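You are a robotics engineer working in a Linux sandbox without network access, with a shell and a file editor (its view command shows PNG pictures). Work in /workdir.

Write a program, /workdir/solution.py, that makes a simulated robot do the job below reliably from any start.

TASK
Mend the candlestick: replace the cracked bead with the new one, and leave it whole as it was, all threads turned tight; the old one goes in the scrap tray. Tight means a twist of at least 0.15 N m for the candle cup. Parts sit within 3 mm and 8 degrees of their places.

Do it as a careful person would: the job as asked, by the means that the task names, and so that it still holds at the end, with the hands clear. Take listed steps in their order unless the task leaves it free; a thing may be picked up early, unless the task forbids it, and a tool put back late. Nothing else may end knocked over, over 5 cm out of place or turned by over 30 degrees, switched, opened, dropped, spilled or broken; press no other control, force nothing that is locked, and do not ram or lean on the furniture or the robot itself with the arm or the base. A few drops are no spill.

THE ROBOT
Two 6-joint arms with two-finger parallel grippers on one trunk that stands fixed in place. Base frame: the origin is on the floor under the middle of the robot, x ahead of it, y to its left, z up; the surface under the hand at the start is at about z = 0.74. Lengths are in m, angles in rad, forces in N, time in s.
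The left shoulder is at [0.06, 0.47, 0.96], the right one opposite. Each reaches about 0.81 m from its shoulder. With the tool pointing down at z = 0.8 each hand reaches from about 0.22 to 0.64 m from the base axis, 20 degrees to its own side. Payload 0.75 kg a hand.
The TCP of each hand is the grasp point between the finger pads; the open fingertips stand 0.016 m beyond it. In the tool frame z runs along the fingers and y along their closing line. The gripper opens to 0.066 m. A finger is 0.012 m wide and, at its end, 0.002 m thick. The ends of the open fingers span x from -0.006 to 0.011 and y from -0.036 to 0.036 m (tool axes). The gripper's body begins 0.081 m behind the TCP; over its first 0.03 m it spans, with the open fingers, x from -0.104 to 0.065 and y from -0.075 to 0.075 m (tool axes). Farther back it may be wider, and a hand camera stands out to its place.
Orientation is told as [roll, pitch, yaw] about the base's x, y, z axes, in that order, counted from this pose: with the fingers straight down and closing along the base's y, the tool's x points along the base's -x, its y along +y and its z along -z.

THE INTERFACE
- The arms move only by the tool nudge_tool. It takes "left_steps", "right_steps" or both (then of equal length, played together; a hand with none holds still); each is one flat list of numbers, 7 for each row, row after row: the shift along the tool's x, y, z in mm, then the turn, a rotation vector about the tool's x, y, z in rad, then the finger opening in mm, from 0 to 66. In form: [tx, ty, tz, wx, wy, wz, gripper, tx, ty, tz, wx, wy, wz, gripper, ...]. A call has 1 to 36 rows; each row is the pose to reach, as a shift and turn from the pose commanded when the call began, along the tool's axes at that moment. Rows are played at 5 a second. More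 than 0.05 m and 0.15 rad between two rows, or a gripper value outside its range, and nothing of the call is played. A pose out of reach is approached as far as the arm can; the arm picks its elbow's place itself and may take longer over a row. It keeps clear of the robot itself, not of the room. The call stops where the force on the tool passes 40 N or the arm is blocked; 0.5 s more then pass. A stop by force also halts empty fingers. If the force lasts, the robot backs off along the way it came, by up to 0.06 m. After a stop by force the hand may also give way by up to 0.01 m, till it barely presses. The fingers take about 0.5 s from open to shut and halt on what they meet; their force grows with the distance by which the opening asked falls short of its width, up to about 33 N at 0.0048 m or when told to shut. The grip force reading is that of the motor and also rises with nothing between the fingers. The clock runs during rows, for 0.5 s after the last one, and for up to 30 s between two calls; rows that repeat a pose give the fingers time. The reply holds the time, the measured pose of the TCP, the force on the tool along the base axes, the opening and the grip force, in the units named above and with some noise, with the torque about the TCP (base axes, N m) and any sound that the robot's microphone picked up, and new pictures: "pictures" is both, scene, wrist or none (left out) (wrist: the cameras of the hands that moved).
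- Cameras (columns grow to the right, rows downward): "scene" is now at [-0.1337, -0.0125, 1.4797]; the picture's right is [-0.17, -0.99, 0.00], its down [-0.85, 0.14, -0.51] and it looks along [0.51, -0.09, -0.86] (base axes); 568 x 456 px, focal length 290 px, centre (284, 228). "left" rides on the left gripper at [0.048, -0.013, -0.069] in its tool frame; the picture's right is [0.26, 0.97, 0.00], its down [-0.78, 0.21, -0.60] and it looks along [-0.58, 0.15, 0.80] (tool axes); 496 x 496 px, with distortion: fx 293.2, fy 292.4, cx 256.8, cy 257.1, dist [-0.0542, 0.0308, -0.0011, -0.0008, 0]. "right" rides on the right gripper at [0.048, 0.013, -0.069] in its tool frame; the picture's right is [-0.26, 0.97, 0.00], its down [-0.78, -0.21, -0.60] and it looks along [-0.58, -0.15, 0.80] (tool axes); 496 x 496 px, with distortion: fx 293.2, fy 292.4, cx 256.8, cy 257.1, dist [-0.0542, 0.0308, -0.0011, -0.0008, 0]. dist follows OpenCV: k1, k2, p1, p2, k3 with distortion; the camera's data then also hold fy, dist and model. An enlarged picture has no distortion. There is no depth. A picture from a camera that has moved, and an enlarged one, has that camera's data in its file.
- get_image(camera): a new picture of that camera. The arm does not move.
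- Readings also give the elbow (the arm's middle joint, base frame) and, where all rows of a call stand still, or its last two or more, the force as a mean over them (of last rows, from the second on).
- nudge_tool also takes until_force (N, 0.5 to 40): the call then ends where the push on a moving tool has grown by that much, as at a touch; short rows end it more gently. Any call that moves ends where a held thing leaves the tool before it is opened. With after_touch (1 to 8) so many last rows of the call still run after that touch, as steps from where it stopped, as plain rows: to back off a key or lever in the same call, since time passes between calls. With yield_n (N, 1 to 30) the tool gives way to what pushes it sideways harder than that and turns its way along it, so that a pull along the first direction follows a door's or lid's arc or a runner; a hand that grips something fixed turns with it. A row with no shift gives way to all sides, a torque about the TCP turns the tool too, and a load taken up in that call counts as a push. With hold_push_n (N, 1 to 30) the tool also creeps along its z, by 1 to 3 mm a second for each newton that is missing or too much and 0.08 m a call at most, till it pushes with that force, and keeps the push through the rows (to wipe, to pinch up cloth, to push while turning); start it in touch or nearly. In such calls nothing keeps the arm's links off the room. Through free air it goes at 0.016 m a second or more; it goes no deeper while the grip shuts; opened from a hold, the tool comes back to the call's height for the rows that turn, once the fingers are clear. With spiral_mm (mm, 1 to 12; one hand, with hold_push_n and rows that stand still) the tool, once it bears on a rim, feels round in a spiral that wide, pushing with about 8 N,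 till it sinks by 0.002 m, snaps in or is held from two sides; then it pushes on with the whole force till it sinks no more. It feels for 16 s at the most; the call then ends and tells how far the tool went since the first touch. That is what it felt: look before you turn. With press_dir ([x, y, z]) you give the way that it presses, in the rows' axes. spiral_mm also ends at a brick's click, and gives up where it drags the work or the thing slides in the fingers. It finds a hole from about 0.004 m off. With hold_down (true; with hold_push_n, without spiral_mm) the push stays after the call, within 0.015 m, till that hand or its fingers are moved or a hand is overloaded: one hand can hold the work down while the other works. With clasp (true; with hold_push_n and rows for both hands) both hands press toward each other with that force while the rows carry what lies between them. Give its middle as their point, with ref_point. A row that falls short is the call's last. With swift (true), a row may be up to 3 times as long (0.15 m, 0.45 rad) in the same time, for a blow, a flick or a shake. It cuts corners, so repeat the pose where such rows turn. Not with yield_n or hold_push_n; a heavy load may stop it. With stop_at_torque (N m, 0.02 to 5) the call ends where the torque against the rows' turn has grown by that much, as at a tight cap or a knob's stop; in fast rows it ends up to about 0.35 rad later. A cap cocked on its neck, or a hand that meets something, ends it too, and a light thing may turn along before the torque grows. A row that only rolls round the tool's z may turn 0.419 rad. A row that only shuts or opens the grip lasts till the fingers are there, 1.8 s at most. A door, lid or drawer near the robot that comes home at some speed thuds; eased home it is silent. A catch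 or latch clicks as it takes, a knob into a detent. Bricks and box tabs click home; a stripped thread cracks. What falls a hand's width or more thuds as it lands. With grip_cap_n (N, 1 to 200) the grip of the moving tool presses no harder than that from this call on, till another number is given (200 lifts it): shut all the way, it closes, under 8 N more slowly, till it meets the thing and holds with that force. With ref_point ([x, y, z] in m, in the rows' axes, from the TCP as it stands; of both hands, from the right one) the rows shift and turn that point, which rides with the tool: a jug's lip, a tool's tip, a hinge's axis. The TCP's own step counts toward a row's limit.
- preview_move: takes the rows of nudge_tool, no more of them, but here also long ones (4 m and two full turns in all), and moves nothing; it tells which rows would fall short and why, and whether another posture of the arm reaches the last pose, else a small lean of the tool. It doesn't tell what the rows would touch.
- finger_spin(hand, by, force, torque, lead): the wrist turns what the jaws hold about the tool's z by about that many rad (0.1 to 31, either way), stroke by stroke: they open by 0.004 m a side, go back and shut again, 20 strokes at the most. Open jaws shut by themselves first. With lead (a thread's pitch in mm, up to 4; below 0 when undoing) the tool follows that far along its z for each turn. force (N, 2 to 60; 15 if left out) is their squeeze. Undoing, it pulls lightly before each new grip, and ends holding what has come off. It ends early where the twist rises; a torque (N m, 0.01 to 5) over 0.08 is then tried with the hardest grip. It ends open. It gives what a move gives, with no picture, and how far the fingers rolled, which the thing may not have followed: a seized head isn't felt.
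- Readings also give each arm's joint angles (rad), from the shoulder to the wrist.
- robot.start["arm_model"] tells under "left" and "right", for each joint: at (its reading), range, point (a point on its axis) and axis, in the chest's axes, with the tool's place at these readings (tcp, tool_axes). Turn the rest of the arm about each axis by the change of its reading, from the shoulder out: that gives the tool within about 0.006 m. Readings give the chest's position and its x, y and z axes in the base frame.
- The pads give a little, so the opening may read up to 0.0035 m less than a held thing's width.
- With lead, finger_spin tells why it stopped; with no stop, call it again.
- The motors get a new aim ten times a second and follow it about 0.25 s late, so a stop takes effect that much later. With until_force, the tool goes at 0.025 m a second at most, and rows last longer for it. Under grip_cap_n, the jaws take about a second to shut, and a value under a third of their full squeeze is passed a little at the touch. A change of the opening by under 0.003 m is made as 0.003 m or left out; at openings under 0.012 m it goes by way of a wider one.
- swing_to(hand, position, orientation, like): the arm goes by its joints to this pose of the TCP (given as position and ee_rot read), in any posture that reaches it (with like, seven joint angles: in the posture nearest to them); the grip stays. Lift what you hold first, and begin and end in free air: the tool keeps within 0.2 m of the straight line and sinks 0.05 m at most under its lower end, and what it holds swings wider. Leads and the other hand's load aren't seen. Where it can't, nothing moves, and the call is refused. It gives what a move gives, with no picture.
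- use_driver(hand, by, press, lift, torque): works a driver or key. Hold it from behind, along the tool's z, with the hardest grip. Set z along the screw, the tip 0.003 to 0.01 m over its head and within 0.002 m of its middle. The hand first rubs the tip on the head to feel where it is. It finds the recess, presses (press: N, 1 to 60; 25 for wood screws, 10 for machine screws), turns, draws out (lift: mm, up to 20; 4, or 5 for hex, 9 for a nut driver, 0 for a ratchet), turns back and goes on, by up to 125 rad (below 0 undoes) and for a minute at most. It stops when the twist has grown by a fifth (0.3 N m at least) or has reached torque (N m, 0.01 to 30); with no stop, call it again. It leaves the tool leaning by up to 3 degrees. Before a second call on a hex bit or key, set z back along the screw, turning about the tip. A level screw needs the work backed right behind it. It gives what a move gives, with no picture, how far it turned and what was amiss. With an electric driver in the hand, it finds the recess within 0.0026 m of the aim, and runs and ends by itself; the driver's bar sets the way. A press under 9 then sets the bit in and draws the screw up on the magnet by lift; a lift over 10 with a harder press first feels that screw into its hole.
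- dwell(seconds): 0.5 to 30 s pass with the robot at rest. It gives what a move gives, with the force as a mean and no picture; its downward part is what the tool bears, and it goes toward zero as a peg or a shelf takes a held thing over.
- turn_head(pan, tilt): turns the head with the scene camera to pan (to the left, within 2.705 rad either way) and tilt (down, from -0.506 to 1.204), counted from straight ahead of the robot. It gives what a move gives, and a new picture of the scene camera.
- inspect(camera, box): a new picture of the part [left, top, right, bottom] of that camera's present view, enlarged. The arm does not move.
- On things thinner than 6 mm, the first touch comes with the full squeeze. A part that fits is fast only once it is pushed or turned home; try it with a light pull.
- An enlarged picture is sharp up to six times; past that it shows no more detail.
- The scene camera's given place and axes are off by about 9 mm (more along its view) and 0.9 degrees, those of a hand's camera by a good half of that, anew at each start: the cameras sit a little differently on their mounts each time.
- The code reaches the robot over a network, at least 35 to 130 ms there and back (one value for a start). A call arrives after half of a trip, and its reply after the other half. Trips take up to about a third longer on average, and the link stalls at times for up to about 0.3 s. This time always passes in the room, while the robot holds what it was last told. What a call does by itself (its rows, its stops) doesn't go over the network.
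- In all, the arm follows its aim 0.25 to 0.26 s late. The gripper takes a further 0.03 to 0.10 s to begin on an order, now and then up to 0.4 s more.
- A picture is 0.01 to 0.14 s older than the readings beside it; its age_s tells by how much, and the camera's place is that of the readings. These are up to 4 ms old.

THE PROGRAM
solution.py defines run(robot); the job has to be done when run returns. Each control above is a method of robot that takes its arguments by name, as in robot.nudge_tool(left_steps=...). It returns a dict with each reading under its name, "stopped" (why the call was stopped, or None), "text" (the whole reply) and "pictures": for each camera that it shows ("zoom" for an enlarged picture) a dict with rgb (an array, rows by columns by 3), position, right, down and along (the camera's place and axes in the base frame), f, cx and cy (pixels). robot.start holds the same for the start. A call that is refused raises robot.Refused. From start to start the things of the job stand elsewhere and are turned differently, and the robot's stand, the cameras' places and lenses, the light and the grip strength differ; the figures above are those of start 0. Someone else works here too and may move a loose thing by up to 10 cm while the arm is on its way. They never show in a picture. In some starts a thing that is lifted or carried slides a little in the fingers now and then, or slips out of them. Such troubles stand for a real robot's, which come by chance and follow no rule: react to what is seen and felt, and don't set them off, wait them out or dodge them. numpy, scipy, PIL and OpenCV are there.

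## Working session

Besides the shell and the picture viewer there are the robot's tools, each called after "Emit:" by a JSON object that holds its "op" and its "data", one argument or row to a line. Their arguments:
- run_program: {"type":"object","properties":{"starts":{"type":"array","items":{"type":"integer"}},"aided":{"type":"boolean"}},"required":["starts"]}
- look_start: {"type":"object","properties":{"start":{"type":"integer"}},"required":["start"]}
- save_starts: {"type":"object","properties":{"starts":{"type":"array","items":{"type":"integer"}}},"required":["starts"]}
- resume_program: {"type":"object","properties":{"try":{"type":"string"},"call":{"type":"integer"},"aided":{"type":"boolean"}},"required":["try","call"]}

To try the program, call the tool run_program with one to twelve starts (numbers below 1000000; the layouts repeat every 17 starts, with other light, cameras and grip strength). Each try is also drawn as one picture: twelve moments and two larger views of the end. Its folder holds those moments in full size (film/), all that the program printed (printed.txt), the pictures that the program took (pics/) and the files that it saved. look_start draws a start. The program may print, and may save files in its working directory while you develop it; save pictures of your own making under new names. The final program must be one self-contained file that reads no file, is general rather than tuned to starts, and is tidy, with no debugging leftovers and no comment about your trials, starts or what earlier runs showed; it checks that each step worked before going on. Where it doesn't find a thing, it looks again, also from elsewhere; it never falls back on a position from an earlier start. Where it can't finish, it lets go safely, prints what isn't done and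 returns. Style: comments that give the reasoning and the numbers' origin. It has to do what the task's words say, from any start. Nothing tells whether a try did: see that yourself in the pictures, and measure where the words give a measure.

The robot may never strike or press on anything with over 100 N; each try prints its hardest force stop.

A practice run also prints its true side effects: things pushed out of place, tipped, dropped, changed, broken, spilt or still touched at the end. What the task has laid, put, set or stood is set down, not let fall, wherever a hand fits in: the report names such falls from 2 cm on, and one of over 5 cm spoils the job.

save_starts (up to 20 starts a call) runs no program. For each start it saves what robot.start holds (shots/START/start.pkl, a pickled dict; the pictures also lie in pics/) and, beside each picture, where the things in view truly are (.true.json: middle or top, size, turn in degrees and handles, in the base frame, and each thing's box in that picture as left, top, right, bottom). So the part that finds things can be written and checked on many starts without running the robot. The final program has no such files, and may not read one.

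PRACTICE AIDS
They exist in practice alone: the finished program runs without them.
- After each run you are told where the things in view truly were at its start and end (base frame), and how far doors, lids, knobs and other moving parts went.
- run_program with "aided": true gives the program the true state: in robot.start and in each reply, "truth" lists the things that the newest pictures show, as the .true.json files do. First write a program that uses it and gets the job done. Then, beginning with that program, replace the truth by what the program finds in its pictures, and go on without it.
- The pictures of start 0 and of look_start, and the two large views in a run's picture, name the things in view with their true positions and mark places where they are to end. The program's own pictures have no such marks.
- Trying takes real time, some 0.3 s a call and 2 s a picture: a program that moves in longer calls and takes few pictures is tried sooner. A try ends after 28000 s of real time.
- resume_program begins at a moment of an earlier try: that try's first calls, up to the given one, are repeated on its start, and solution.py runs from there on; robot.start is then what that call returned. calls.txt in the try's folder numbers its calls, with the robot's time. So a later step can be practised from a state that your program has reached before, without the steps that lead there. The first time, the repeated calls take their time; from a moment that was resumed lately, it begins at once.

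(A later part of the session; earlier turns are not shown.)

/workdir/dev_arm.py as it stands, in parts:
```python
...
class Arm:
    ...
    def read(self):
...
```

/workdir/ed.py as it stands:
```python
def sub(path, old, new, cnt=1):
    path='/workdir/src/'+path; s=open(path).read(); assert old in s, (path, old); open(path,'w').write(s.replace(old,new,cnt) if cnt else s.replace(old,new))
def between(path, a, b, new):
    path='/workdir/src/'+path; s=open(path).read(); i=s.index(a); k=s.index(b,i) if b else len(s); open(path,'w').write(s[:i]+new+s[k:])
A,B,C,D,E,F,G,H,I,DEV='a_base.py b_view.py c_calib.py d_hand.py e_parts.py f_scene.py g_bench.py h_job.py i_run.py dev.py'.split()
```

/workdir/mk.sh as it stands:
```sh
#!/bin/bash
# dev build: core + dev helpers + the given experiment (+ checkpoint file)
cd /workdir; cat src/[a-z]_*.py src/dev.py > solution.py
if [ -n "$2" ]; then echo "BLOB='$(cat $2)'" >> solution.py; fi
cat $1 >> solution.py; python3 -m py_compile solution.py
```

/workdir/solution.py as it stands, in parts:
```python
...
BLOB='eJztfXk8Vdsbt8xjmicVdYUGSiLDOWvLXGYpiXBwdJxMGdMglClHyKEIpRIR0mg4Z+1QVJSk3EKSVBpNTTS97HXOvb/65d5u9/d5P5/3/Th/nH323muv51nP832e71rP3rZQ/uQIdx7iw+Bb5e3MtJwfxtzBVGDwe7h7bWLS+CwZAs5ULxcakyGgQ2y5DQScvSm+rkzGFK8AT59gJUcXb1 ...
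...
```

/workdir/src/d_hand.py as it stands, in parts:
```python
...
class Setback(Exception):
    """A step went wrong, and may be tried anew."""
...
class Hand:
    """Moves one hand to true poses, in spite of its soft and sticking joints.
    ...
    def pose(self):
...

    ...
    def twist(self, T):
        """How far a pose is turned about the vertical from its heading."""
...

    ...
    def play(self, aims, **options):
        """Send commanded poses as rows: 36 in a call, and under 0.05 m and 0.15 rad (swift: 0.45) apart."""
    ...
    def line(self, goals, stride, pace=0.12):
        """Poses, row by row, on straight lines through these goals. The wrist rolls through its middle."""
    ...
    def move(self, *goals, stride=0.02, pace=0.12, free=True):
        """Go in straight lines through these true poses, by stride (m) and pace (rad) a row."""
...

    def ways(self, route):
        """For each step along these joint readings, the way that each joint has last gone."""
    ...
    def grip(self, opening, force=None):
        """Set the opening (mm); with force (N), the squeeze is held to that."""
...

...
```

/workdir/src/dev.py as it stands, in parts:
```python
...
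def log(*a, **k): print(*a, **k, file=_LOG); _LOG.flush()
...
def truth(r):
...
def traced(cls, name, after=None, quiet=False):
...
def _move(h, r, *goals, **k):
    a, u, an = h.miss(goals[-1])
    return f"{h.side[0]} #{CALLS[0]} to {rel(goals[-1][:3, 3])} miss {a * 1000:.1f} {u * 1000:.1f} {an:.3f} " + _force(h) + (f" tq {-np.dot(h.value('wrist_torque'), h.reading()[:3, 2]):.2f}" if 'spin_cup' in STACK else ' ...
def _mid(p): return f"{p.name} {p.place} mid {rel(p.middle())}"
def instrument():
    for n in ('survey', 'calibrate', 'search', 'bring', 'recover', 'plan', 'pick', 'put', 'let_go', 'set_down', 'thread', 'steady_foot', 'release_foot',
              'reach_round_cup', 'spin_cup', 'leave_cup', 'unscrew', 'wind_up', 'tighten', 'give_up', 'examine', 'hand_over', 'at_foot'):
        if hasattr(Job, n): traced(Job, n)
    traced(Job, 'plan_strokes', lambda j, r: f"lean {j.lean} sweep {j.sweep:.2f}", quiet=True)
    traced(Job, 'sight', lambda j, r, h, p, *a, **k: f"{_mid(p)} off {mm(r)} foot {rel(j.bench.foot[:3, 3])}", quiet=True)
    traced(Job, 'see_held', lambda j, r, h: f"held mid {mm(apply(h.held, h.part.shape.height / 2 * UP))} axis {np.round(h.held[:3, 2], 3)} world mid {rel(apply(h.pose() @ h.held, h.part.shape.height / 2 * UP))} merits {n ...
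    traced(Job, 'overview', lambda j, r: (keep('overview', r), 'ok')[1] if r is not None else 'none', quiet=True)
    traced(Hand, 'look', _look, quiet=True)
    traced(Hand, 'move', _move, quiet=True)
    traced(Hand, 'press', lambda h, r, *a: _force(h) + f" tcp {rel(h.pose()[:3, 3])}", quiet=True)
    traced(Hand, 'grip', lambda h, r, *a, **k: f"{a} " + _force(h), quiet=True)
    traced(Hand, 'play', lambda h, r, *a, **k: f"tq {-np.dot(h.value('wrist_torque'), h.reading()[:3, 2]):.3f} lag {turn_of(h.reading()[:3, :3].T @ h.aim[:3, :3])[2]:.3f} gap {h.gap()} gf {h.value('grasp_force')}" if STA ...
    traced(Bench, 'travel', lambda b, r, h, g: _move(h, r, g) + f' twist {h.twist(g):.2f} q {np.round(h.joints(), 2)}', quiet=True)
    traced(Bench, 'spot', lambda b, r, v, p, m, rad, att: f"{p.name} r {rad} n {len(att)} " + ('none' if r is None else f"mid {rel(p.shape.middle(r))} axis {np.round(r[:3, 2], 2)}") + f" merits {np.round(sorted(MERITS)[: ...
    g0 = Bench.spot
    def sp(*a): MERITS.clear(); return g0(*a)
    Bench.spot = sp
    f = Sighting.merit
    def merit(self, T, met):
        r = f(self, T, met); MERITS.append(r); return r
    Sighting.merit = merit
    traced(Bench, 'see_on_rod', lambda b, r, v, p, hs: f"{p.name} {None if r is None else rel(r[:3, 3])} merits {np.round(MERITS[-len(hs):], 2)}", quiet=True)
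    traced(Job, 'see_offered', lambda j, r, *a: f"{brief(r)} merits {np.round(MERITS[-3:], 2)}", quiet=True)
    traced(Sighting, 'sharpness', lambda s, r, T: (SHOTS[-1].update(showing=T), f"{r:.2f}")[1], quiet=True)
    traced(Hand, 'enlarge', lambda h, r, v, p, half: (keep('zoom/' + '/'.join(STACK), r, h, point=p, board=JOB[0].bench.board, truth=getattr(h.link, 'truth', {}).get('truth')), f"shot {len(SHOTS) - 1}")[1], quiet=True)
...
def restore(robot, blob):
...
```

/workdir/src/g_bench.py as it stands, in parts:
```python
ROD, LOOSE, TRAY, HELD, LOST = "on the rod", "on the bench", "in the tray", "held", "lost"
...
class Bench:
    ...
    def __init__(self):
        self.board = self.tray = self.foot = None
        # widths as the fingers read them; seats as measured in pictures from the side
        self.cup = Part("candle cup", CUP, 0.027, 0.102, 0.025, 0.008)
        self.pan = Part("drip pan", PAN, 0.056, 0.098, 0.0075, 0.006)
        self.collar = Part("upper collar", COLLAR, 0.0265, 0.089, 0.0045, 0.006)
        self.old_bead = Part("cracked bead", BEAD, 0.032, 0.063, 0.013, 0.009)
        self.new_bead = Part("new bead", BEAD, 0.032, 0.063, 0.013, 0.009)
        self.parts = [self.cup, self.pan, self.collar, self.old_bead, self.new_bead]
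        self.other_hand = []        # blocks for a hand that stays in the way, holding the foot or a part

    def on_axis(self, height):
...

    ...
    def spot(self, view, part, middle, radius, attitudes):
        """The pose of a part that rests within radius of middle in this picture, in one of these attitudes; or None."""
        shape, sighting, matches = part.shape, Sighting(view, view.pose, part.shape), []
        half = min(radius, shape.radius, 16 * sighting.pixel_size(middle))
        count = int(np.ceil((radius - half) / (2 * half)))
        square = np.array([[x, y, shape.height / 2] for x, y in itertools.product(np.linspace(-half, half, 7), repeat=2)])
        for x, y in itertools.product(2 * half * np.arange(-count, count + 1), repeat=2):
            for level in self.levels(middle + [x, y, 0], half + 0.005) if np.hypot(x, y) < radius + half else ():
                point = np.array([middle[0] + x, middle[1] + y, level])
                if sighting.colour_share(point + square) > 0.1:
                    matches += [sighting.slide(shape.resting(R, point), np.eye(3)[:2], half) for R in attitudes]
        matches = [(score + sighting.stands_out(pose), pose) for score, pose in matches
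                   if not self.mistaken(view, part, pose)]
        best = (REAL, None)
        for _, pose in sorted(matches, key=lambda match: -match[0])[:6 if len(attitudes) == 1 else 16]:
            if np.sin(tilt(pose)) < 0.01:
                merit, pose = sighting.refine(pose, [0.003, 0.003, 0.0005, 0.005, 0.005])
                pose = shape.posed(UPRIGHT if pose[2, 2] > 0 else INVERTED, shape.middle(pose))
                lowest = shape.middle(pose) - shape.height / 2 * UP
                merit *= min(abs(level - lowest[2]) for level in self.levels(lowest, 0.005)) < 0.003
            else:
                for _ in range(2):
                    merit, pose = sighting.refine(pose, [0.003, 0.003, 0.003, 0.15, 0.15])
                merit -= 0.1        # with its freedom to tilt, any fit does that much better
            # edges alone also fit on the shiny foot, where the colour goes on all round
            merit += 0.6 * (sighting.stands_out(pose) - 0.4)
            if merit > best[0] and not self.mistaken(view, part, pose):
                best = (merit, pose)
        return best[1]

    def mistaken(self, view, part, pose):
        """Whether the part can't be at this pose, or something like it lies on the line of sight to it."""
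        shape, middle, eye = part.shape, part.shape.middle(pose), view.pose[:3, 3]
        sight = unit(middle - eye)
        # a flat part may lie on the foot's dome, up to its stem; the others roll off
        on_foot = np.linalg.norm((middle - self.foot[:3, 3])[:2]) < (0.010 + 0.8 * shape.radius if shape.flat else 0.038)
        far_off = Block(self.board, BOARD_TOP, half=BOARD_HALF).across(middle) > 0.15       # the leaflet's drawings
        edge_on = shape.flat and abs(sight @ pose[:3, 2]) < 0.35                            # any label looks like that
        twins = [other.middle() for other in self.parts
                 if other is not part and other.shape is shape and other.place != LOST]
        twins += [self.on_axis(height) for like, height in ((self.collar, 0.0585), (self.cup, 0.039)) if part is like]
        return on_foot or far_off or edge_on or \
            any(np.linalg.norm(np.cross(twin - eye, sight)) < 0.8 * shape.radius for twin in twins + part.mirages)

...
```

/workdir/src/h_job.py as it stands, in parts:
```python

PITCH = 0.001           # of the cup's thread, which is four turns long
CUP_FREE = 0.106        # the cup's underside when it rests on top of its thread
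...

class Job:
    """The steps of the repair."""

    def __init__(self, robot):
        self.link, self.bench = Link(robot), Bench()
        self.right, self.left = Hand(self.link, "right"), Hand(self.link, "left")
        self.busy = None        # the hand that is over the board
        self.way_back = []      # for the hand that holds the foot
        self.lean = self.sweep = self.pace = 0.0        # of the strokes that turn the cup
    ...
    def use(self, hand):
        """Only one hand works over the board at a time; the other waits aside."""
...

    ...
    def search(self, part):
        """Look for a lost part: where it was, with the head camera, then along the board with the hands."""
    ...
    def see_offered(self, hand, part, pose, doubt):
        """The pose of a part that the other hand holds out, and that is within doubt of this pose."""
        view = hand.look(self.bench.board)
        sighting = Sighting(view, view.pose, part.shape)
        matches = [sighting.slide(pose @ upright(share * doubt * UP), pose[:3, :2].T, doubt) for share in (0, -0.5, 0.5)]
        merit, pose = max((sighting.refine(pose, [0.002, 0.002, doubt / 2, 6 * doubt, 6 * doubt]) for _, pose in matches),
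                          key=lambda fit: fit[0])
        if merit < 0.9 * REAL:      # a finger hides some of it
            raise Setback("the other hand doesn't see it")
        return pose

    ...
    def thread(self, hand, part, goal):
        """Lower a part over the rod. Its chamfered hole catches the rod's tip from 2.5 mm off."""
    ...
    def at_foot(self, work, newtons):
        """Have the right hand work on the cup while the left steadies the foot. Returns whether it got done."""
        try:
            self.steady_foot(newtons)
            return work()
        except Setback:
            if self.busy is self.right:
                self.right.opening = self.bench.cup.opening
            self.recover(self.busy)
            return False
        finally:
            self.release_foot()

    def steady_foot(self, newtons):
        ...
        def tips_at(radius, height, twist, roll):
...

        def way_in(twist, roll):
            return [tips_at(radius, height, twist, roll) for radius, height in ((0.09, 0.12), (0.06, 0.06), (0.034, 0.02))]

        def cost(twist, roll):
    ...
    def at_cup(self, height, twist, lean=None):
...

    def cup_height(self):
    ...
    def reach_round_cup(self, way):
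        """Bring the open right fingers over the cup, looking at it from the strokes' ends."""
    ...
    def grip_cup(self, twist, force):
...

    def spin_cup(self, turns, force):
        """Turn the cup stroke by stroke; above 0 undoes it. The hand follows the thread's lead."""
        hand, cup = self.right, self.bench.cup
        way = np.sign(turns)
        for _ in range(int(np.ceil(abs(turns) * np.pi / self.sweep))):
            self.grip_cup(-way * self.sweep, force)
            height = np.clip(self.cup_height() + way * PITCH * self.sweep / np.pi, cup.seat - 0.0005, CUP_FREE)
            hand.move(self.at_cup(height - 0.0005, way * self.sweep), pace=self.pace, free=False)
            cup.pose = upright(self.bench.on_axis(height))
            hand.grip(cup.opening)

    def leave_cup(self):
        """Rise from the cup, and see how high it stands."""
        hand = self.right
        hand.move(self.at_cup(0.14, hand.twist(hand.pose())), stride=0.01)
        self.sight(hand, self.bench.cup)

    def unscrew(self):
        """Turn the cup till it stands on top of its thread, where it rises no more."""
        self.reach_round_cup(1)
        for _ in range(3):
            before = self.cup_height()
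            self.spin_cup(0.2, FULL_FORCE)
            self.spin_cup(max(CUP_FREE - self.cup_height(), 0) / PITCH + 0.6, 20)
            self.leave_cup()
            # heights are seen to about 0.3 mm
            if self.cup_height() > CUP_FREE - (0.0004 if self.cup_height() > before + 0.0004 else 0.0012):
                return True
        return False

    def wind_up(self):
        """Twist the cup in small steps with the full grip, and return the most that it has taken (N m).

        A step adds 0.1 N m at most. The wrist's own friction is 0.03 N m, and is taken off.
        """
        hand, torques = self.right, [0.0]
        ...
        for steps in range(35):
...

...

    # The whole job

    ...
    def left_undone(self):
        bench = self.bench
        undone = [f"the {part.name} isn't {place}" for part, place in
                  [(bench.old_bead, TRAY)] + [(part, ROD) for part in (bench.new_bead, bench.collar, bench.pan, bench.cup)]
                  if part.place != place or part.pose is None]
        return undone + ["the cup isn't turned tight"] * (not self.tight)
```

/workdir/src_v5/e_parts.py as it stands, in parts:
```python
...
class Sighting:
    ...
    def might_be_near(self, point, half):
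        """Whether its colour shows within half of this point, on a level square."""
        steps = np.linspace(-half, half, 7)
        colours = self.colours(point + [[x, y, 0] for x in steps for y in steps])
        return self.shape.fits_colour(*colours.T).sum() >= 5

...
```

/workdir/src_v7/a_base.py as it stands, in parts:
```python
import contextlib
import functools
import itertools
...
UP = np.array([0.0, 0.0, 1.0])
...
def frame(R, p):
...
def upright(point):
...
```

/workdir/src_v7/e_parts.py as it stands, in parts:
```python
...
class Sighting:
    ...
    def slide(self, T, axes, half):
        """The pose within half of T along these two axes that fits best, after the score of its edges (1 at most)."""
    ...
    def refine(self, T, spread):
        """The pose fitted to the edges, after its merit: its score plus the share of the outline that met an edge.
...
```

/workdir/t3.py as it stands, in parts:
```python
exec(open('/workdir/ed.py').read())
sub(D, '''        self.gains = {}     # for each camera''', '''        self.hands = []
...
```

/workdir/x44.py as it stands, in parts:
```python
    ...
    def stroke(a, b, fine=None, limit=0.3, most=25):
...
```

```bash
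cd /workdir; for d in runs/03[01]_* runs/029_*; do echo -n "$(basename $d) "; grep "< grip (0, 200)" $d/log.txt | awk '{printf "%s ", $NF}'; echo -n " | seen: "; grep -A400 "> tighten" $d/log.txt | grep "< see_on_rod" | sed 's/.*cup \[//; s/\].*//' | awk '{printf "%s ", $3}'; echo -n " | first: ";  grep "< see_on_rod" $d/log.txt | head -6 | sed 's/.*cup \[//; s/\].*//' | awk '{printf "%s ", $3}'; echo; done
```

```text
030_start18 32.9  | seen:  | first: 102.6 102.6 102.5 106.6 106.8 106.8 
030_start22 31.3  | seen:  | first: 102.2 101.6 101.8 106.4 106.6 106.6 
030_start24 33.3 33.0 33.2  | seen: 106. 106.1 105.9 100.8  | first: 101.6 101.6 101.8 105.6 105.7 106.3 
030_start38 32.9 32.2  | seen: 105.9 106.2 105.7 101.3  | first: 102.4 101.7 102. 105.6 106.3 106.8 
031_start20 33.1 33.2 33.1 32.8  | seen: 106.2 105.7 105.6 100.6  | first: 101.5 101.6 102.4 105.1 105.8 106.1 
031_start23 25.1 25.2  | seen: 106. 106.1 106.1 100.9  | first: 102.1 101.9 102.2 105.9 106.7 106.6 
031_start25 28.5 27.5  | seen: 105.8 105.9 106. 100.6  | first: 102. 102.2 102.4 106. 106.5 106.6 
031_start28 33.1 32.8  | seen: 105.9 105.8 105.8 100.9  | first: 101.7 101.9 101.6 105.9 106.5 106.6 
031_start30 30.6 31.1  | seen: 106. 105.9 106.4 100.9  | first: 102.4 102. 102.2 106.7 106.6 106.7 
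031_start32 32.9 33.4  | seen: 105.9 105.7 105.9 100.5  | first: 102.2 101.9 102.2 106. 106.4 106.4 
031_start43 28.0 28.0  | seen: 105.9 106.1 105.9 101.  | first: 101.4 102. 102.2 105.7 106.8 106.8 
031_start50 32.9 32.7  | seen: 106.1 105.9 106.2 101.  | first: 102.5 102.1 102.1 106.3 106.6 106.6 
029_start35 32.8 33.4  | seen: 106.6 106.1 105.8 100.8  | first: 102. 102.1 102. 106.5 106.6 106.6 
029_start37 32.9 33.3  | seen:  | first: 101.4 101.7 102. 105.6 105.8 106.4 
029_start41 24.1  | seen:  | first: 102.5 102.5 102.5 107. 107. 106.9 
029_start44 32.8  | seen:  | first: 102.8 102.3 102.5 106.6 106.7 106.9 
```

```bash
cd /workdir; cat > t4.py <<'E'
exec(open('/workdir/ed.py').read())
between(H, "PITCH = 0.001", "class Job", '''PITCH = 0.001           # of the cup's thread, which is five turns long
CUP_FREE = 0.106        # the cup's underside when it rests on top of its thread
CUP_GRIP = 0.032        # the TCP above that underside while the cup is turned
CARRY_FORCE, SPIN_FORCE, FULL_FORCE = 15, 20, 200
DRAG = 0.07             # N m: a cup that runs free reads less
TIGHT = 0.18            # N m: the 0.15 that is asked for, and the noise of the reading


''')
between(H, "    def spin_cup(self", "    def leave_cup", '''    def lower_cup(self, angle):
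        """Reckon how far the cup has come down for a clockwise turn by this angle; its thread ends both ways."""
        cup = self.bench.cup
        height = np.clip(self.cup_height() - PITCH * angle / (2 * np.pi), cup.seat - 0.001, CUP_FREE)
        cup.pose = upright(self.bench.on_axis(height))

    def undo_cup(self, turns, force):
        """Undo the cup stroke by stroke. The hand follows the thread's lead, and bears down a little."""
        hand = self.right
        for _ in range(int(np.ceil(turns * np.pi / self.sweep))):
            self.grip_cup(-self.sweep, force)
            self.lower_cup(-2 * self.sweep)
            hand.move(self.at_cup(self.cup_height() - 0.0005, self.sweep), pace=self.pace, free=False)
            hand.grip(self.bench.cup.opening)

''')
sub(H, "self.spin_cup(0.2, FULL_FORCE)", "self.undo_cup(0.2, FULL_FORCE)")
sub(H, "self.spin_cup(max(CUP_FREE - self.cup_height(), 0) / PITCH + 0.6, 20)", "self.undo_cup((CUP_FREE - self.cup_height()) / PITCH + 0.6, SPIN_FORCE)")
between(H, "    def wind_up(self", "    # The whole job", '''    def wind_up(self, twist):
        """One clockwise stroke from this twist on. Returns its angle, and the most that the cup has taken (N m).

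        The twist is felt after each step. Against a drag, the steps are small, and the stroke ends
        after 14 of them (0.35 rad): fingers that slip farther than that begin to walk off the cup.
        """
        hand = self.right
        self.grip_cup(twist, FULL_FORCE)
        goal = self.at_cup(self.cup_height() - PITCH * (twist + self.sweep) / (2 * np.pi) - 0.0005, -self.sweep)
        route = hand.route(hand.line([goal], 0.02, 0.025))
        if route is None:
            raise Setback("the right hand doesn't get round the cup")
        aims, gap = list(map(hand.command_for, route[1:], hand.ways(route))), hand.gap()
        row, drags, torques = 0, 0, []
        while row < len(aims) and drags < 14 and hand.gap() > gap - 0.0007:
            hand.play([aims[row]])
            torques.append(hand.torque())
            drags += max(torques[-3:]) > DRAG
            row += 1 if len(torques) < 3 or max(torques[-3:]) > DRAG else 5
        angle = twist - hand.twist(hand.pose())
        self.lower_cup(angle)
        hand.grip(self.bench.cup.opening)
        return angle, np.convolve(torques, [0.5, 0.5]).max()

    def tighten(self):
        """Turn the cup down till it is tight, and see that it has come to its seat.

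        Over its last 2 rad the cup rubs on the pan, and that can feel as hard as the seat. So it is
        turned on for ten firm strokes, 3.5 rad in all. The fingers slip at 0.3 N m, which spares the thread.
        """
        self.reach_round_cup(-1)
        wound, most, dragging, firm = 0.0, 0.0, 0, 0
        while firm < 10 and dragging < 30 and wound < 8 * 2 * np.pi:
            angle, most = self.wind_up(min(self.sweep, 0.3) if most > DRAG else self.sweep)
            wound, dragging, firm = wound + max(angle, 0.1), dragging + (most > DRAG), firm + (most > TIGHT)
        self.leave_cup()
        return firm == 10 and self.cup_height() < self.bench.cup.seat + 0.0005

''')
sub(H, '''        except Setback:
            if self.busy is self.right:''', '''        except (Setback, self.link.robot.Refused):
            if self.busy is self.right:''')
sub(DEV, "'spin_cup', 'leave_cup', 'unscrew', 'wind_up',", "'undo_cup', 'leave_cup', 'unscrew',")
sub(DEV, "if 'spin_cup' in STACK", "if 'undo_cup' in STACK")
between(DEV, "    traced(Hand, 'play'", "    traced(Bench, 'travel'", '''    def cup_yaw(j):
        T = truth(j.link.now)
        return int((T['candle cup']['yaw'] - T['drip pan']['yaw']) % 360) if 'candle cup' in T and 'drip pan' in T else None
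    TQ = []
    tq0 = Hand.torque
    def torque(h): TQ.append((tq0(h), cup_yaw(JOB[0]))); return TQ[-1][0]
    Hand.torque = torque
    def wound(j, r, twist):
        s = f"{twist:.1f} by {r[0]:.2f} most {r[1]:.2f} cup {TQ[0][1]}->{TQ[-1][1]} n {len(TQ)} " + (' '.join(f'{100 * t:.0f}' for t, _ in TQ[-20:]) if r[1] > DRAG else '')
        TQ.clear(); return s
    traced(Job, 'wind_up', wound, quiet=True)
''')
E
python3 t4.py; cat > x45.py <<'E'
def body(robot):
    j = restore(robot, BLOB)
    print(j.at_foot(j.tighten, 8)); j.use(None)
E
./mk.sh x45.py runs/031_start25/ck_314_at_foot_tighten.txt; cat dry.py | head -60
```

```text
# kinematic dry run: ideal eyes, joints with bands
exec(open('/workdir/off.py').read())
import time
class Fake:
    class Refused(Exception): pass
    def __init__(s,n):
        s.start=pickle.load(open(f'/workdir/shots/{n}/start.pkl','rb')); s.now=dict(s.start); s.t=0; s.calls=0
        s.ch={h:Chain(s.start,h) for h in ('left','right')}
        s.q={h:s.ch[h].at.copy() for h in s.ch}; s.cq={h:s.q[h].copy() for h in s.ch}; s.cmd={h:s.ch[h].pose(s.q[h]) for h in s.ch}
        s.true={}
        for f in glob.glob(f'/workdir/shots/{n}/**/*.true.json',recursive=True):
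            j=json.load(open(f)); j=j if isinstance(j,list) else j.get('things',j.get('truth'))
            for t in j: s.true.setdefault(t['name'],t)
    def go(s,h,T):
        c=s.ch[h]; q=c.joints(T,s.cq[h])
        if q is None: print('   IK fail',h); return
        s.cq[h]=q; mid=q+Hand.SAG*c.weight(q); s.q[h]=np.clip(s.q[h],mid-Hand.HALF_BAND,mid+Hand.HALF_BAND)
    def reply(s):
        s.calls+=1; s.t+=0.6
        for h,c in s.ch.items():
            T=c.pose(s.q[h]); s.now[h+'_position']=T[:3,3]; s.now[h+'_ee_rot']=Rotation.from_matrix(T[:3,:3]@TOOL_DOWN.T).as_euler('xyz')
            a=np.zeros(7); a[c.used]=s.q[h]; s.now[h+'_joint angles']=a
        s.now['stopped']=None; s.now['t']=s.t; return dict(s.now)
    def nudge_tool(s,left_steps=None,right_steps=None,**k):
        for h,rows in (('left',left_steps),('right',right_steps)):
            if rows is None: continue
            base=s.cmd[h]
            for r in np.reshape(rows,(-1,7)):
                s.cmd[h]=base@frame(turn(r[3:6]),r[:3]/1000); s.go(h,s.cmd[h]); s.t+=0.2; s.now[h+'_finger_gap']=r[6]/1000
        return s.reply()
    def swing_to(s,hand,position,orientation):
        T=frame(Rotation.from_euler('xyz',orientation).as_matrix()@TOOL_DOWN,position); a=s.cmd[hand]
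        for k in range(10): s.go(hand,between(a,T,(k+1)/10,0))
        s.cmd[hand]=T; s.t+=2; return s.reply()
    def dwell(s,seconds): return s.reply()
    def turn_head(s,**k): return s.reply()
class V: sees_board=True
def make(n,verbose=True):
    r=Fake(n); j=Job(r); b=j.bench
    def centre(n): return np.array(r.true[n]['centre'] if 'centre' in r.true[n] else r.true[n]['top'])
    C=centre('candlestick foot' if 'candlestick foot' in r.true else 'cracked bead')*[1,1,0]+BOARD_TOP*UP
    def survey():
        for h in (j.left,j.right): h.swing(h.aside); h.grip(48)
        b.board=upright(C); b.foot=upright(C); b.tray=upright(C+[.06,-.18,0])
        for p in b.parts: p.pose=upright(b.on_axis(p.seat))
        b.new_bead.place=LOOSE; b.new_bead.pose=upright(centre('new bead')*[1,1,0]+BOARD_TOP*UP)
    j.survey=survey
    for h in (j.left,j.right): h.look=lambda board:V(); h.fingers_seen=2
    j.look=lambda h:V(); j.sight=lambda h,p,*a,**k:np.zeros(3); j.see_held=lambda h:V(); j.holds=lambda h,p:True
    j.examine=lambda p:setattr(p,'doubtful',False)
    b.see_foot=lambda v:True; j.wind_up=lambda:0.3
    globals()['tray_in']=lambda *a:None
    return r,j
if __name__=='__main__':
  for n in [int(a) for a in sys.argv[1:]] or range(17):
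    r,j=make(n); out=[]; t0=time.time()
    def wrap(name,fmt):
        f=getattr(j,name)
        def g(*a):
            res=f(*a); out.append(fmt(res,*a)); return res
```

Emit:
{"op": "resume_program", "data": {
  "try": "031_start25",
  "call": 314,
  "aided": true
}}

```text
start 25: the program ran to its end; ended at 1156 s after 497 calls; force stops 0; side effects: none; picture: runs/041_start25/film.png
truly, at the start (base frame, m): silver stem middle [0.48, -0.098, 0.791], turned -90.0 degrees; gilt collar middle [0.48, -0.098, 0.81], turned -90.0 degrees; new bead middle [0.442, 0.056, 0.765], turned 45.0 degrees; drip pan middle [0.48, -0.098, 0.855], turned -90.0 degrees; candle cup middle [0.48, -0.098, 0.873], turned -90.0 degrees; cracked bead middle [0.48, -0.098, 0.828], turned -90.0 degrees; candle scrap top [0.54, -0.278, 0.756], turned -90.0 degrees; candlestick foot middle [0.48, -0.098, 0.808], turned -90.0 degrees; repair board middle [0.48, -0.098, 0.75], turned -90.0 degrees; scrap tray middle [0.54, -0.278, 0.766], turned -90.0 degrees
truly, at the end (base frame, m): silver stem middle [0.48, -0.099, 0.791], turned -99.0 degrees; gilt collar middle [0.48, -0.099, 0.81], turned -100.0 degrees; new bead middle [0.481, -0.099, 0.828], turned -6.0 degrees; gilt collar middle [0.481, -0.099, 0.845], turned -103.0 degrees; drip pan middle [0.481, -0.099, 0.855], turned -134.0 degrees; candle cup middle [0.48, -0.099, 0.873], turned 70.0 degrees; cracked bead middle [0.543, -0.277, 0.769], turned -126.0 degrees; candle scrap top [0.54, -0.278, 0.756], turned -90.0 degrees; scrap tray middle [0.54, -0.278, 0.766], turned -90.0 degrees; candlestick foot middle [0.48, -0.099, 0.808], turned -98.0 degrees; repair board middle [0.48, -0.098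, 0.75], turned -90.0 degrees
True
```

```bash
cd /workdir; grep "wind_up\|!!\|RAISED\|END" runs/041_start25/log.txt | sed 's/  */ /g; s/^ *TQ //' | cut -c1-200
```

```text
 < wind_up 2.4 by 4.69 most 0.04 cup 237->330 n 40 
 < wind_up 2.4 by 4.69 most 0.04 cup 329->61 n 40 
 < wind_up 2.4 by 4.69 most 0.03 cup 60->152 n 40 
 < wind_up 2.4 by 4.79 most 0.02 cup 151->238 n 41 
 < wind_up 2.4 by 4.80 most 0.04 cup 237->325 n 41 
 < wind_up 2.4 by 4.70 most 0.02 cup 326->58 n 40 
 < wind_up 2.4 by 3.13 most 0.24 cup 57->254 n 38 3 3 2 2 3 2 13 12 10 20 20 18 18 24 24 20 17 20 16 17
 < wind_up 0.3 by 0.32 most 0.24 cup 253->243 n 14 13 18 23 20 21 20 24 23 21 16 18 19 12 12
 < wind_up 0.3 by 0.32 most 0.22 cup 242->230 n 14 14 20 17 18 19 19 16 20 15 15 13 17 23 20
 < wind_up 0.3 by 0.32 most 0.25 cup 230->227 n 14 16 12 18 15 19 23 21 24 26 24 21 18 18 17
 < wind_up 0.3 by 0.32 most 0.21 cup 227->218 n 14 12 12 13 10 12 8 18 12 23 17 21 21 20 17
 < wind_up 0.3 by 0.32 most 0.30 cup 217->216 n 14 16 22 30 29 22 27 21 25 17 15 10 12 14 15
 < wind_up 0.3 by 0.32 most 0.28 cup 215->214 n 14 23 24 24 27 28 29 25 23 25 20 18 19 11 12
 < wind_up 0.3 by 0.32 most 0.29 cup 213->211 n 14 16 22 22 22 25 25 29 27 30 22 23 21 21 15
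 < wind_up 0.3 by 0.32 most 0.27 cup 211->209 n 14 14 16 17 18 21 22 23 23 27 25 28 27 22 20
 < wind_up 0.3 by 0.33 most 0.27 cup 209->204 n 14 14 19 14 19 16 18 21 20 22 25 25 28 26 5
END 811 1156.3 real 1612 cpu 10
```

```bash
cd /workdir; grep -o "> [a-z_]* .*#[0-9]* t=[0-9.]* r=[0-9]*" runs/041_start25/log.txt | sed 's/(.*)//'; grep END runs/039_start25/log.txt runs/040_start25/log.txt runs/031_start25/log.txt; uptime
```

```text
> at_foot  #314 t=624.7 r=0
> steady_foot  #314 t=624.7 r=0
> tighten  #325 t=649.3 r=25
> reach_round_cup  #325 t=649.3 r=25
> leave_cup  #806 t=1138.2 r=1568
> release_foot  #808 t=1140.5 r=1579
runs/039_start25/log.txt:END 933 1175.6 real 1625 cpu 11
runs/040_start25/log.txt:END 1034 1349.3 real 2086 cpu 11
runs/031_start25/log.txt:END 404 804.2 real 1628 cpu 98
 19:24:44 up 10:36,  0 users,  load average: 0.16, 0.10, 0.03
```

```bash
cd /workdir; cat > t5.py <<'E'
exec(open('/workdir/ed.py').read())
sub(H, '''        row, drags, torques = 0, 0, []
''', '''        stride = 16 if self.cup_height() > self.bench.cup.seat + 0.0005 else 5      # longer far above its seat
        row, drags, torques = 0, 0, []
''')
sub(H, "> DRAG else 5\n", "> DRAG else stride\n")
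E
python3 t5.py; sed -i 's/j.wind_up=lambda:0.3/j.wind_up=lambda t:(j.lower_cup(6),(1,0.3))[1]/' dry.py; cat src/b_view.py src/c_calib.py; awk 'length>120 {print FILENAME":"FNR": "length}' src/[a-z]_*.py
```

```text
class View:
    """A picture with its lens and the pose that the robot gives for its camera."""

    def __init__(self, picture):
        self.rgb = np.asarray(picture["rgb"], np.float32)
        self.focal = np.array([picture["f"], picture.get("fy", picture["f"])])
        self.centre = np.array([picture["cx"], picture["cy"]]) - 0.5    # cx, cy count from the corner
        self.dist = np.array(picture.get("dist", np.zeros(5)), float)
        u, _, v = np.linalg.svd(np.c_[picture["right"], picture["down"], picture["along"]])
        self.given = frame(u @ v, picture["position"])
        self.pose = self.given          # the best known pose in the world

    def tint(self, gains):
        """Scale red, green and blue; what was overexposed stays white."""
        self.rgb = np.float32(np.minimum(self.rgb * gains, 255 * gains.min()))

    def project(self, points, camera=None):
        """Pixels of points; camera is the camera's pose in the points' frame."""
        camera = self.pose if camera is None else camera
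        p = (np.asarray(points, float) - camera[:3, 3]) @ camera[:3, :3]
        depth = np.maximum(p[..., 2], 1e-3)
        x, y = p[..., 0] / depth, p[..., 1] / depth
        r2 = np.minimum(x * x + y * y, 3.0)
        k1, k2, p1, p2, k3 = self.dist
        gain = 1 + r2 * (k1 + r2 * (k2 + r2 * k3))
        bent = np.stack([x * gain + 2 * p1 * x * y + p2 * (r2 + 2 * x * x),
                         y * gain + 2 * p2 * x * y + p1 * (r2 + 2 * y * y)], -1)
        return bent * self.focal + self.centre

    def shows(self, point, margin):
        """Whether this point is in the picture, or within margin pixels of it."""
        pixel = self.project(point)
        return (pixel > -margin).all() and (pixel < np.array(self.rgb.shape[1::-1]) + margin).all()

    def colours(self, pixels, image=None):
        """Colours at a 2-D array of pixels; NaN outside the picture."""
        pixels = np.clip(pixels, -1e4, 1e4).astype(np.float32)
        return cv2.remap(self.rgb if image is None else image, pixels[..., 0], pixels[..., 1],
                         cv2.INTER_LINEAR, borderMode=cv2.BORDER_CONSTANT, borderValue=(np.nan,) * 4)

    def normals(self, camera, points, tangents, outwards):
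        """Pixels of an outline, and its unit normals in the picture, pointing outward."""
        pixels = self.project(points, camera)
        along = self.project(points + 1e-4 * tangents, camera) - pixels
        normals = along[:, ::-1] * [1, -1] / (np.linalg.norm(along, axis=1)[:, None] + 1e-12)
        side = ((self.project(points + 1e-4 * outwards, camera) - pixels) * normals).sum(1)
        return pixels, normals * np.where(side < 0, -1, 1)[:, None]


# Edges are sought in colour profiles across the outline, sampled every half pixel from inside
# to outside. A rule turns profiles into edge strengths: zero where the edge is of the wrong kind.
MARGIN = 10     # samples at each end of a profile that only serve the rules


def ahead(profile, samples):
    return np.roll(profile, -samples, axis=1)


def rise(profile):
    return ahead(profile, 2) - ahead(profile, -2)


def warmth(rgb):
    """Above 0.15 for wood, above 0.7 for the red tray, below zero for the green board."""
    return (rgb[..., 0] - rgb[..., 1]) / (rgb.mean(-1) + 8)


def wood_to_board(profile):
    warm, light = warmth(profile), profile.mean(-1)
    inside, outside = ahead(warm, -6), ahead(warm, 7)
    fits = (inside > 0.1) & (inside < 0.6) & (outside < inside - 0.15) & (outside < 0.04)
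    fits &= (ahead(light, 7) > 30) & (ahead(light, -6) > 35)
    return -rise(profile[..., 0] - 0.9 * profile[..., 1]), fits, 5.0


def black_to_light(profile):
    light = profile.mean(-1)
    return rise(light), ahead(light, -5) < np.minimum(70, 0.7 * ahead(light, 5)), 12.0


def any_edge(profile):
    return np.linalg.norm(rise(profile), axis=-1), True, 10.0


def find_edges(view, camera, outline, reach, rule):
    """For each point of the outline, the best edge within reach pixels along its normal."""
    points = outline[0]
    pixels, normals = view.normals(camera, *outline)
    offsets = np.arange(-2 * reach - MARGIN, 2 * reach + MARGIN + 1) / 2
    line = pixels[:, None] + offsets[:, None] * normals[:, None]
    beside = (normals[:, ::-1] * [1, -1])[:, None]
    profile = sum(view.colours(line + k * beside) for k in (-1, 0, 1)) / 3
    seen = ~np.isnan(profile[:, len(offsets) // 2, 0]) & (apply(inverse(camera), points)[:, 2] > 0.02)
    with np.errstate(invalid="ignore"):
        strength, fits, least = rule(profile)
    strength = np.nan_to_num(strength)
    peaks = fits & (strength >= ahead(strength, 1)) & (strength >= ahead(strength, -1))
    # of two edges of like strength the nearer one is taken
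    score = np.where(peaks, strength / (1 + (offsets / reach) ** 2), 0)[:, MARGIN:-MARGIN]
    best = score.argmax(1) + MARGIN
    top = strength[np.arange(len(best)), best]
    window = best[:, None] + np.arange(-3, 4)
    weight = np.maximum(np.take_along_axis(strength, window, 1) - 0.5 * top[:, None], 0)
    offset = (weight * offsets[window]).sum(1) / (weight.sum(1) + 1e-9)
    found = seen & (score.max(1) > 0) & (top > least)
    return found, pixels + offset[:, None] * normals, normals


def fit_edges(view, outline_from, camera_at, prior, cov, reaches, rule, start=None):
    """Adjust parameters so that a known outline falls on the picture's edges.

    camera_at(x) is the camera's pose in the outline's frame, outline_from(eye) the outline as seen
    from there. Returns x, its covariance, and for each point of the outline whether it met an edge.
    """
    x = np.array(prior if start is None else start, float)
    n = len(x)
    stiffness = np.zeros((n + 1, n + 1))
    stiffness[:n, :n] = np.linalg.inv(cov)
    stiffness[n, n] = 1 / 0.3 ** 2      # blur and glare shift all edges alike, by some 0.3 px
    bias = 0.0
    for reach in reaches:
        camera = camera_at(x)
        outline = outline_from(camera[:3, 3])
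        found, pixels, normals = find_edges(view, camera, outline, reach, rule)
        points, pixels, normals = outline[0][found], pixels[found], normals[found]

        def misses(at):
            return ((view.project(points, camera_at(at)) - pixels) * normals).sum(1)

        miss = misses(x)
        J = np.stack([(misses(x + 1e-6 * e) - miss) / 1e-6 for e in np.eye(n)] + [np.ones(len(miss))], 1)
        step = np.r_[np.zeros(n), bias]
        for scale in np.geomspace(reach / 2, max(0.5, reach / 10), 8):
            # neighbouring points share their errors, so each counts as 0.7 px; outliers fade out
            weight = 1 / (1 + ((miss + J @ step) / scale) ** 2) ** 2 / max(0.7, scale) ** 2
            information = stiffness + (J.T * weight) @ J
            step = -np.linalg.solve(information, (J.T * weight) @ miss + stiffness @ np.r_[x - prior, 0])
        x, bias = x + step[:n], step[n]
    met = found.copy()
    met[found] = np.abs(miss + J @ step) < 1.0
    return x, np.linalg.inv(information)[:n, :n], met


def circle(radius, z, count):
    """Outline of a circle about the z axis: points, tangents and outward directions."""
    angle = np.arange(count) * 2 * np.pi / count
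    out = np.c_[np.cos(angle), np.sin(angle), np.zeros(count)]
    return radius * out + z * UP, np.cross(UP, out), out


def segment(a, b, outward, count):
    a, b = np.asarray(a, float), np.asarray(b, float)
    return np.linspace(a, b, count), np.tile(unit(b - a), (count, 1)), np.tile(unit(outward), (count, 1))


def joined(outlines):
    return tuple(np.vstack(column) for column in zip(*outlines))


# The repair board, in its own frame: origin on its top in the middle of the wooden ring that
# seats the candlestick's foot, y along its length. Sizes as measured in pictures.
BOARD_HALF = np.array([0.12, 0.25])
BOARD_HUE = np.array([0.953, 1.051, 0.996], np.float32)     # red, green and blue over their mean
RING_RADIUS, RING_HEIGHT, RING_POINTS = 0.0503, 0.004, 100


def board_outline(eye):
    """The ring's outer edge, then those edges of the board behind which the table shows."""
    points, tangents, out = circle(RING_RADIUS, RING_HEIGHT, RING_POINTS)
    # where the ring's side faces the camera, its shaded wall blurs the edge: about half of it counts
    facing = ((eye - points) * out).sum(1) > 0
    points[facing, 2] = 0.6 * RING_HEIGHT
    parts = [(points, tangents, out)]
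    for axis in (0, 1):
        for sign in (-1, 1):
            normal, along = sign * np.eye(3)[axis], np.eye(3)[1 - axis] * (BOARD_HALF[1 - axis] - 0.012)
            if eye @ normal < BOARD_HALF[axis]:
                middle = normal * BOARD_HALF[axis]
                parts.append(segment(middle - along, middle + along, -normal, int(400 * BOARD_HALF[1 - axis])))
    return joined(parts)


def finger_outline(gap):
    """The three straight edges of each fingertip that the hand camera sees, in tool axes."""
    parts = []
    for side in (-1, 1):
        def at(x, y, z):
            return np.array([x / 1000, side * (y / 1000 + gap / 2), z / 1000])
        # millimetres, fitted to enlarged pictures at several openings
        parts += [segment(at(-1.8, 0.0, 14.5), at(-9.0, 1.9, -6.0), [-1, -side, 0], 14),
                  segment(at(0.7, -0.15, 16.0), at(6.8, -0.15, 16.0), [0, -side / 2, 1], 10),
                  segment(at(8.95, 1.65, 15.0), at(12.0, 9.7, -2.0), [1, side, 1], 14)]
    return joined(parts)


class Calibration:
    """Where one hand and its camera truly are, learnt from every picture of the board.

    The readings differ from the truth by an offset in each joint, by joints that give under the
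    arm's weight, by the stand's place, and by the camera's seat on its mount. A Kalman filter
    holds these; its slow drift lets the newest pictures decide near the present pose.
    """
    OFFSET, GIVE, STAND, MOUNT = slice(0, 6), slice(6, 10), slice(10, 13), slice(13, 19)
    SPREAD = np.r_[0.025, 0.02, 0.02, 0.05, 0.05, 0.05, 0.003, 0.003, 0.01, 0.01, 0.015, 0.015, 0.008,
                   [0.005] * 3, [0.008] * 3]
    DRIFT = np.r_[[0.0003] * 6, [0.0] * 4, [0.0001] * 3, [0.00002] * 6]
    JITTER = np.r_[[0.00015] * 3, [0.0005] * 3]     # what the model misses in a single picture

    def __init__(self, chain):
        self.chain = chain
        self.x = np.zeros(len(self.SPREAD))
        self.cov = np.diag(self.SPREAD ** 2)

    def errors(self, q, x):
        return x[self.OFFSET] + np.r_[0, x[self.GIVE], 0] * self.chain.weight(q)

    def tool(self, q, x=None):
        """The tool's true pose at these joint readings."""
        x = self.x if x is None else x
        return shifted(self.chain.pose(q + self.errors(q, x)), x[self.STAND])

    def joints(self, T, near):
        """The joint readings at which the tool truly has the pose T, or None."""
        true = self.chain.joints(shifted(T, -self.x[self.STAND]), near + self.errors(near, self.x))
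        if true is None:
            return None
        return true - self.errors(true - self.errors(near, self.x), self.x)

    def mount(self, nominal, x=None):
        """The camera's true pose in tool axes."""
        seat = (self.x if x is None else x)[self.MOUNT]
        return frame(turn(seat[3:]) @ nominal[:3, :3], nominal[:3, 3] + seat[:3])

    def see_fingers(self, view, nominal, gap):
        outline = finger_outline(gap)
        x, cov, met = fit_edges(view, lambda eye: outline, lambda x: self.mount(nominal, x),
                                self.x, self.cov, (40, 25, 12, 6, 3), black_to_light)
        # each fingertip has to show most of its edges
        if min(met[:len(met) // 2].mean(), met[len(met) // 2:].mean()) < 0.6:
            return False
        self.x, self.cov = x, cov
        return True

    def see_board(self, view, nominal, q, board):
        """Learn from the board in this picture, and set the view's pose. False if it isn't seen."""
        n = len(self.x)
        to_board = inverse(board)

        def camera_at(x):
            return to_board @ self.tool(q, x) @ self.mount(nominal, x) @ frame(turn(x[n + 3:]), x[n:n + 3])

        prior = np.r_[self.x, np.zeros(6)]
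        cov = block_diag(self.cov + np.diag(self.DRIFT ** 2), np.diag(self.JITTER ** 2))
        view.pose = board @ camera_at(prior)
        # how far off the ring may be in the picture sets the reach of the search
        middle = view.project(np.zeros(3), camera_at(prior))
        J = np.stack([(view.project(np.zeros(3), camera_at(prior + 1e-6 * e)) - middle) / 1e-6
                      for e in np.eye(n + 6)], 1)
        spread = J @ cov @ J.T
        reach = int(np.clip(4 * np.sqrt(np.trace(spread)), 6, 70))
        start = prior
        if reach > 10:
            start = prior + cov @ J.T @ np.linalg.solve(spread, ring_shift(view, camera_at(prior), reach))
        reaches = (min(reach, 20), min(reach, 10), 5, 3)
        x, cov, met = fit_edges(view, board_outline, camera_at, prior, cov, reaches, wood_to_board, start)
        if met[:RING_POINTS].sum() < 20 and (reach > 10 or met.sum() < 50):
            return False
        self.x, self.cov = x[:n], cov[:n, :n]
        view.pose = board @ camera_at(x)
        return True


def ring_shift(view, camera, reach):
    """The shift in pixels that best lays the wooden ring on the picture."""
    warm = warmth(cv2.GaussianBlur(view.rgb, (0, 0), 1.0))
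    wood, green = ((warm > 0.12) & (warm < 0.6)).astype(np.float32), (warm < 0.03).astype(np.float32)
    shifts = np.stack(np.meshgrid(*[np.arange(-reach, reach + 1, 2)] * 2), -1).reshape(-1, 1, 2)

    def sample(image, radius):
        pixels = view.project(circle(radius, RING_HEIGHT, 48)[0], camera)
        return np.nan_to_num(view.colours(pixels + shifts, image))

    score = sample(wood, 0.93 * RING_RADIUS) * sample(green, 1.12 * RING_RADIUS) * sample(green, 0.75 * RING_RADIUS)
    return shifts[score.sum(1).argmax(), 0]
src/g_bench.py:304: 122
src/g_bench.py:334: 121
src/h_job.py:363: 121
src/h_job.py:364: 122
src/h_job.py:448: 123
src/h_job.py:642: 123
```

```bash
cd /workdir; for d in runs/02[5-9]_* runs/03[01]_*; do python3 - $d <<'E'
import sys,re
d=sys.argv[1]
try: L=open(d+'/log.txt').read().split('\n')
except: sys.exit()
seq=[]
for i,l in enumerate(L):
    m=re.search(r'\| new \[([^\]]*)\]',l)
    if m:
        p=[float(x) for x in m[1].split()]
        if not seq or max(abs(a-b) for a,b in zip(p,seq[-1][1]))>6: seq.append((i,p))
print(d[5:], [(i,[int(x) for x in p]) for i,p in seq[:3]], sum('tray has been' in l for l in L), sum('< sight RAISED' in l and 'moved' in l for l in L))
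E
done
```

```text
025_start17 [(7, [-5, 109, 13])] 0 0
025_start26 [(7, [-28, 116, 13]), (318, [42, 65, 13]), (345, [42, 64, 49])] 0 0
025_start27 [(7, [114, 131, 13]), (337, [114, 132, 49]), (342, [-2, -2, 135])] 0 0
025_start33 [(7, [-25, 197, 13]), (314, [-26, 196, 50]), (319, [1, 2, 137])] 0 0
026_start26 [(4, [42, 65, 13])] 0 1
027_start26 [(4, [42, 65, 13]), (24, [42, 64, 48]), (32, [51, 165, 135])] 0 1
028_start26 [(0, [-71, 116, 13])] 0 0
029_start35 [(7, [8, 138, 13]), (287, [8, 141, 51]), (291, [0, -3, 138])] 0 0
029_start37 [(7, [6, 141, 13]), (398, [6, 142, 51]), (402, [-156, 90, 137])] 0 1
029_start41 [(7, [88, 116, 13])] 0 0
029_start44 [(7, [114, 131, 13]), (310, [114, 131, 51]), (323, [154, 73, 4])] 0 0
030_start18 [(7, [8, 138, 13]), (273, [8, 139, 49]), (285, [-42, 56, 15])] 0 0
030_start22 [(7, [-29, 129, 13])] 0 0
030_start24 [(7, [88, 116, 13]), (326, [69, 182, 13]), (362, [70, 182, 53])] 0 0
030_start38 [(7, [33, 89, 13]), (291, [34, 89, 49]), (304, [34, 203, 15])] 0 2
031_start20 [(7, [6, 141, 13]), (321, [5, 143, 51]), (333, [37, 96, 13])] 0 0
031_start23 [(7, [58, 103, 13]), (255, [58, 102, 48]), (259, [-1, -1, 135])] 0 0
031_start25 [(7, [-38, 154, 13]), (257, [-37, 154, 38]), (261, [-3, 1, 136])] 0 0
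031_start28 [(7, [117, 111, 13]), (299, [118, 111, 51]), (303, [-2, 0, 135])] 0 2
031_start30 [(7, [0, 171, 13]), (275, [0, 172, 50]), (279, [-1, 2, 139])] 0 0
031_start32 [(7, [39, 198, 13]), (301, [39, 199, 52]), (305, [-1, 0, 140])] 0 0
031_start43 [(7, [-28, 116, 13]), (285, [-29, 112, 49]), (289, [49, 173, 136])] 0 0
031_start50 [(7, [-25, 197, 13]), (244, [-79, 133, 13]), (269, [-80, 132, 50])] 0 0
```

```bash
cd /workdir; cat > t6.py <<'E'
exec(open('/workdir/ed.py').read())
sub(A, "import contextlib\n", '''"""Mend the candlestick: its cracked bead goes into the scrap tray, and the new one takes its place.

The parts are stacked on a rod and held by the candle cup, which screws onto the rod's tip. So the
cup is undone while the left hand steadies the foot; cup, drip pan and upper collar are parked on
the board; the beads are exchanged; and all goes back in the reverse order, the cup turned tight.

A part has to meet the rod within 2.5 mm, and the arms' readings are off by more than that. So each
picture of the repair board serves to calibrate the hand that took it, and the parts are found by
fitting their known outlines to the pictures. Each step is checked by eye or by the fingers' gap.
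A part that has slipped out or been moved is sought, set upright and taken anew.

Poses are 4 x 4 matrices in the base frame. Lengths are in m and angles in rad, unless noted.
"""
import contextlib
''')
sub(G, '''        square = np.array([[x, y, shape.height / 2] for x, y in itertools.product(np.linspace(-half, half, 7), repeat=2)])
''', '''        steps = np.linspace(-half, half, 7)
        square = np.array([[x, y, shape.height / 2] for x in steps for y in steps])
''')
sub(G, '''        on_foot = np.linalg.norm((middle - self.foot[:3, 3])[:2]) < (0.010 + 0.8 * shape.radius if shape.flat else 0.038)
''', '''        nearest = 0.010 + 0.8 * shape.radius if shape.flat else 0.038
        on_foot = np.linalg.norm((middle - self.foot[:3, 3])[:2]) < nearest
''')
between(H, "        matches = [sighting.slide(pose @ upright(share", "        if merit < 0.9", '''        starts = [sighting.slide(pose @ upright(along * UP), pose[:3, :2].T, doubt)[1]
                  for along in (0, -doubt / 2, doubt / 2)]
        spread = [0.002, 0.002, doubt / 2, 6 * doubt, 6 * doubt]
        merit, pose = max((sighting.refine(start, spread) for start in starts), key=lambda fit: fit[0])
''')
sub(H, '''            return [tips_at(radius, height, twist, roll) for radius, height in ((0.09, 0.12), (0.06, 0.06), (0.034, 0.02))]
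''', '''            return [tips_at(*place, twist, roll) for place in ((0.09, 0.12), (0.06, 0.06), (0.034, 0.02))]
''')
between(H, "        undone = [f", "        return undone", '''        undone = [f"the {part.name} isn't {place}" for part, place in zip(bench.parts, (ROD, ROD, ROD, TRAY, ROD))
                  if part.place != place]
''')
E
python3 t6.py; awk 'length>120 {print FILENAME":"FNR": "length}' src/[a-z]_*.py; sed -n '/def left_undone/,$p' src/h_job.py; python3 -m pyflakes --version 2>&1 | head -1
```

```text
    def left_undone(self):
        bench = self.bench
        undone = [f"the {part.name} isn't {place}" for part, place in zip(bench.parts, (ROD, ROD, ROD, TRAY, ROD))
                  if part.place != place]
        return undone + ["the cup isn't turned tight"] * (not self.tight)
python3.13: No module named pyflakes
```

```bash
cd /workdir; cat > t7.py <<'E'
exec(open('/workdir/ed.py').read())
sub(G, '''        self.parts = [self.cup''', '''        self.new_bead.place = LOST
        self.parts = [self.cup''')
E
python3 t7.py; timeout 500 python3 dry.py 0 7 16 2>&1 | cut -c1-200 | tail -12; ./mk.sh none.py
```

```text
0 ok t=493 calls=179 cpu=40 <[ 1.1  0.9  1.4 -1.2  0.5  0.2]> [0.3 1.2] cancup:r+0.2 dripan:r+0.2 uppcol:r+0.2 crabea:r+0.2 newbea:l+0.5 uppcol:r+0.2 dripan:r+0.2 cancup:r+0.2 <[ 1.1  0.9  1.4 -1.2  0
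7 ok t=391 calls=153 cpu=19 <[ 0.9  0.8  1.6  1.4  0.5 -0.4]> [0.0 2.4] cancup:r-0.0 dripan:r-0.0 uppcol:r-0.0 crabea:r-0.0 newbea:r+0.3 uppcol:r+0.0 dripan:r-0.0 cancup:r-0.0 <[ 0.9  0.8  1.6  1.4  0
16 ok t=396 calls=153 cpu=17 <[ 1.3  1.   1.2 -1.1  0.6 -0. ]> [0.0 2.4] cancup:r-0.0 dripan:r-0.0 uppcol:r-0.0 crabea:r-0.0 newbea:r+0.3 uppcol:r-0.0 dripan:r-0.0 cancup:r-0.0 <[ 1.3  1.   1.2 -1.1  
```

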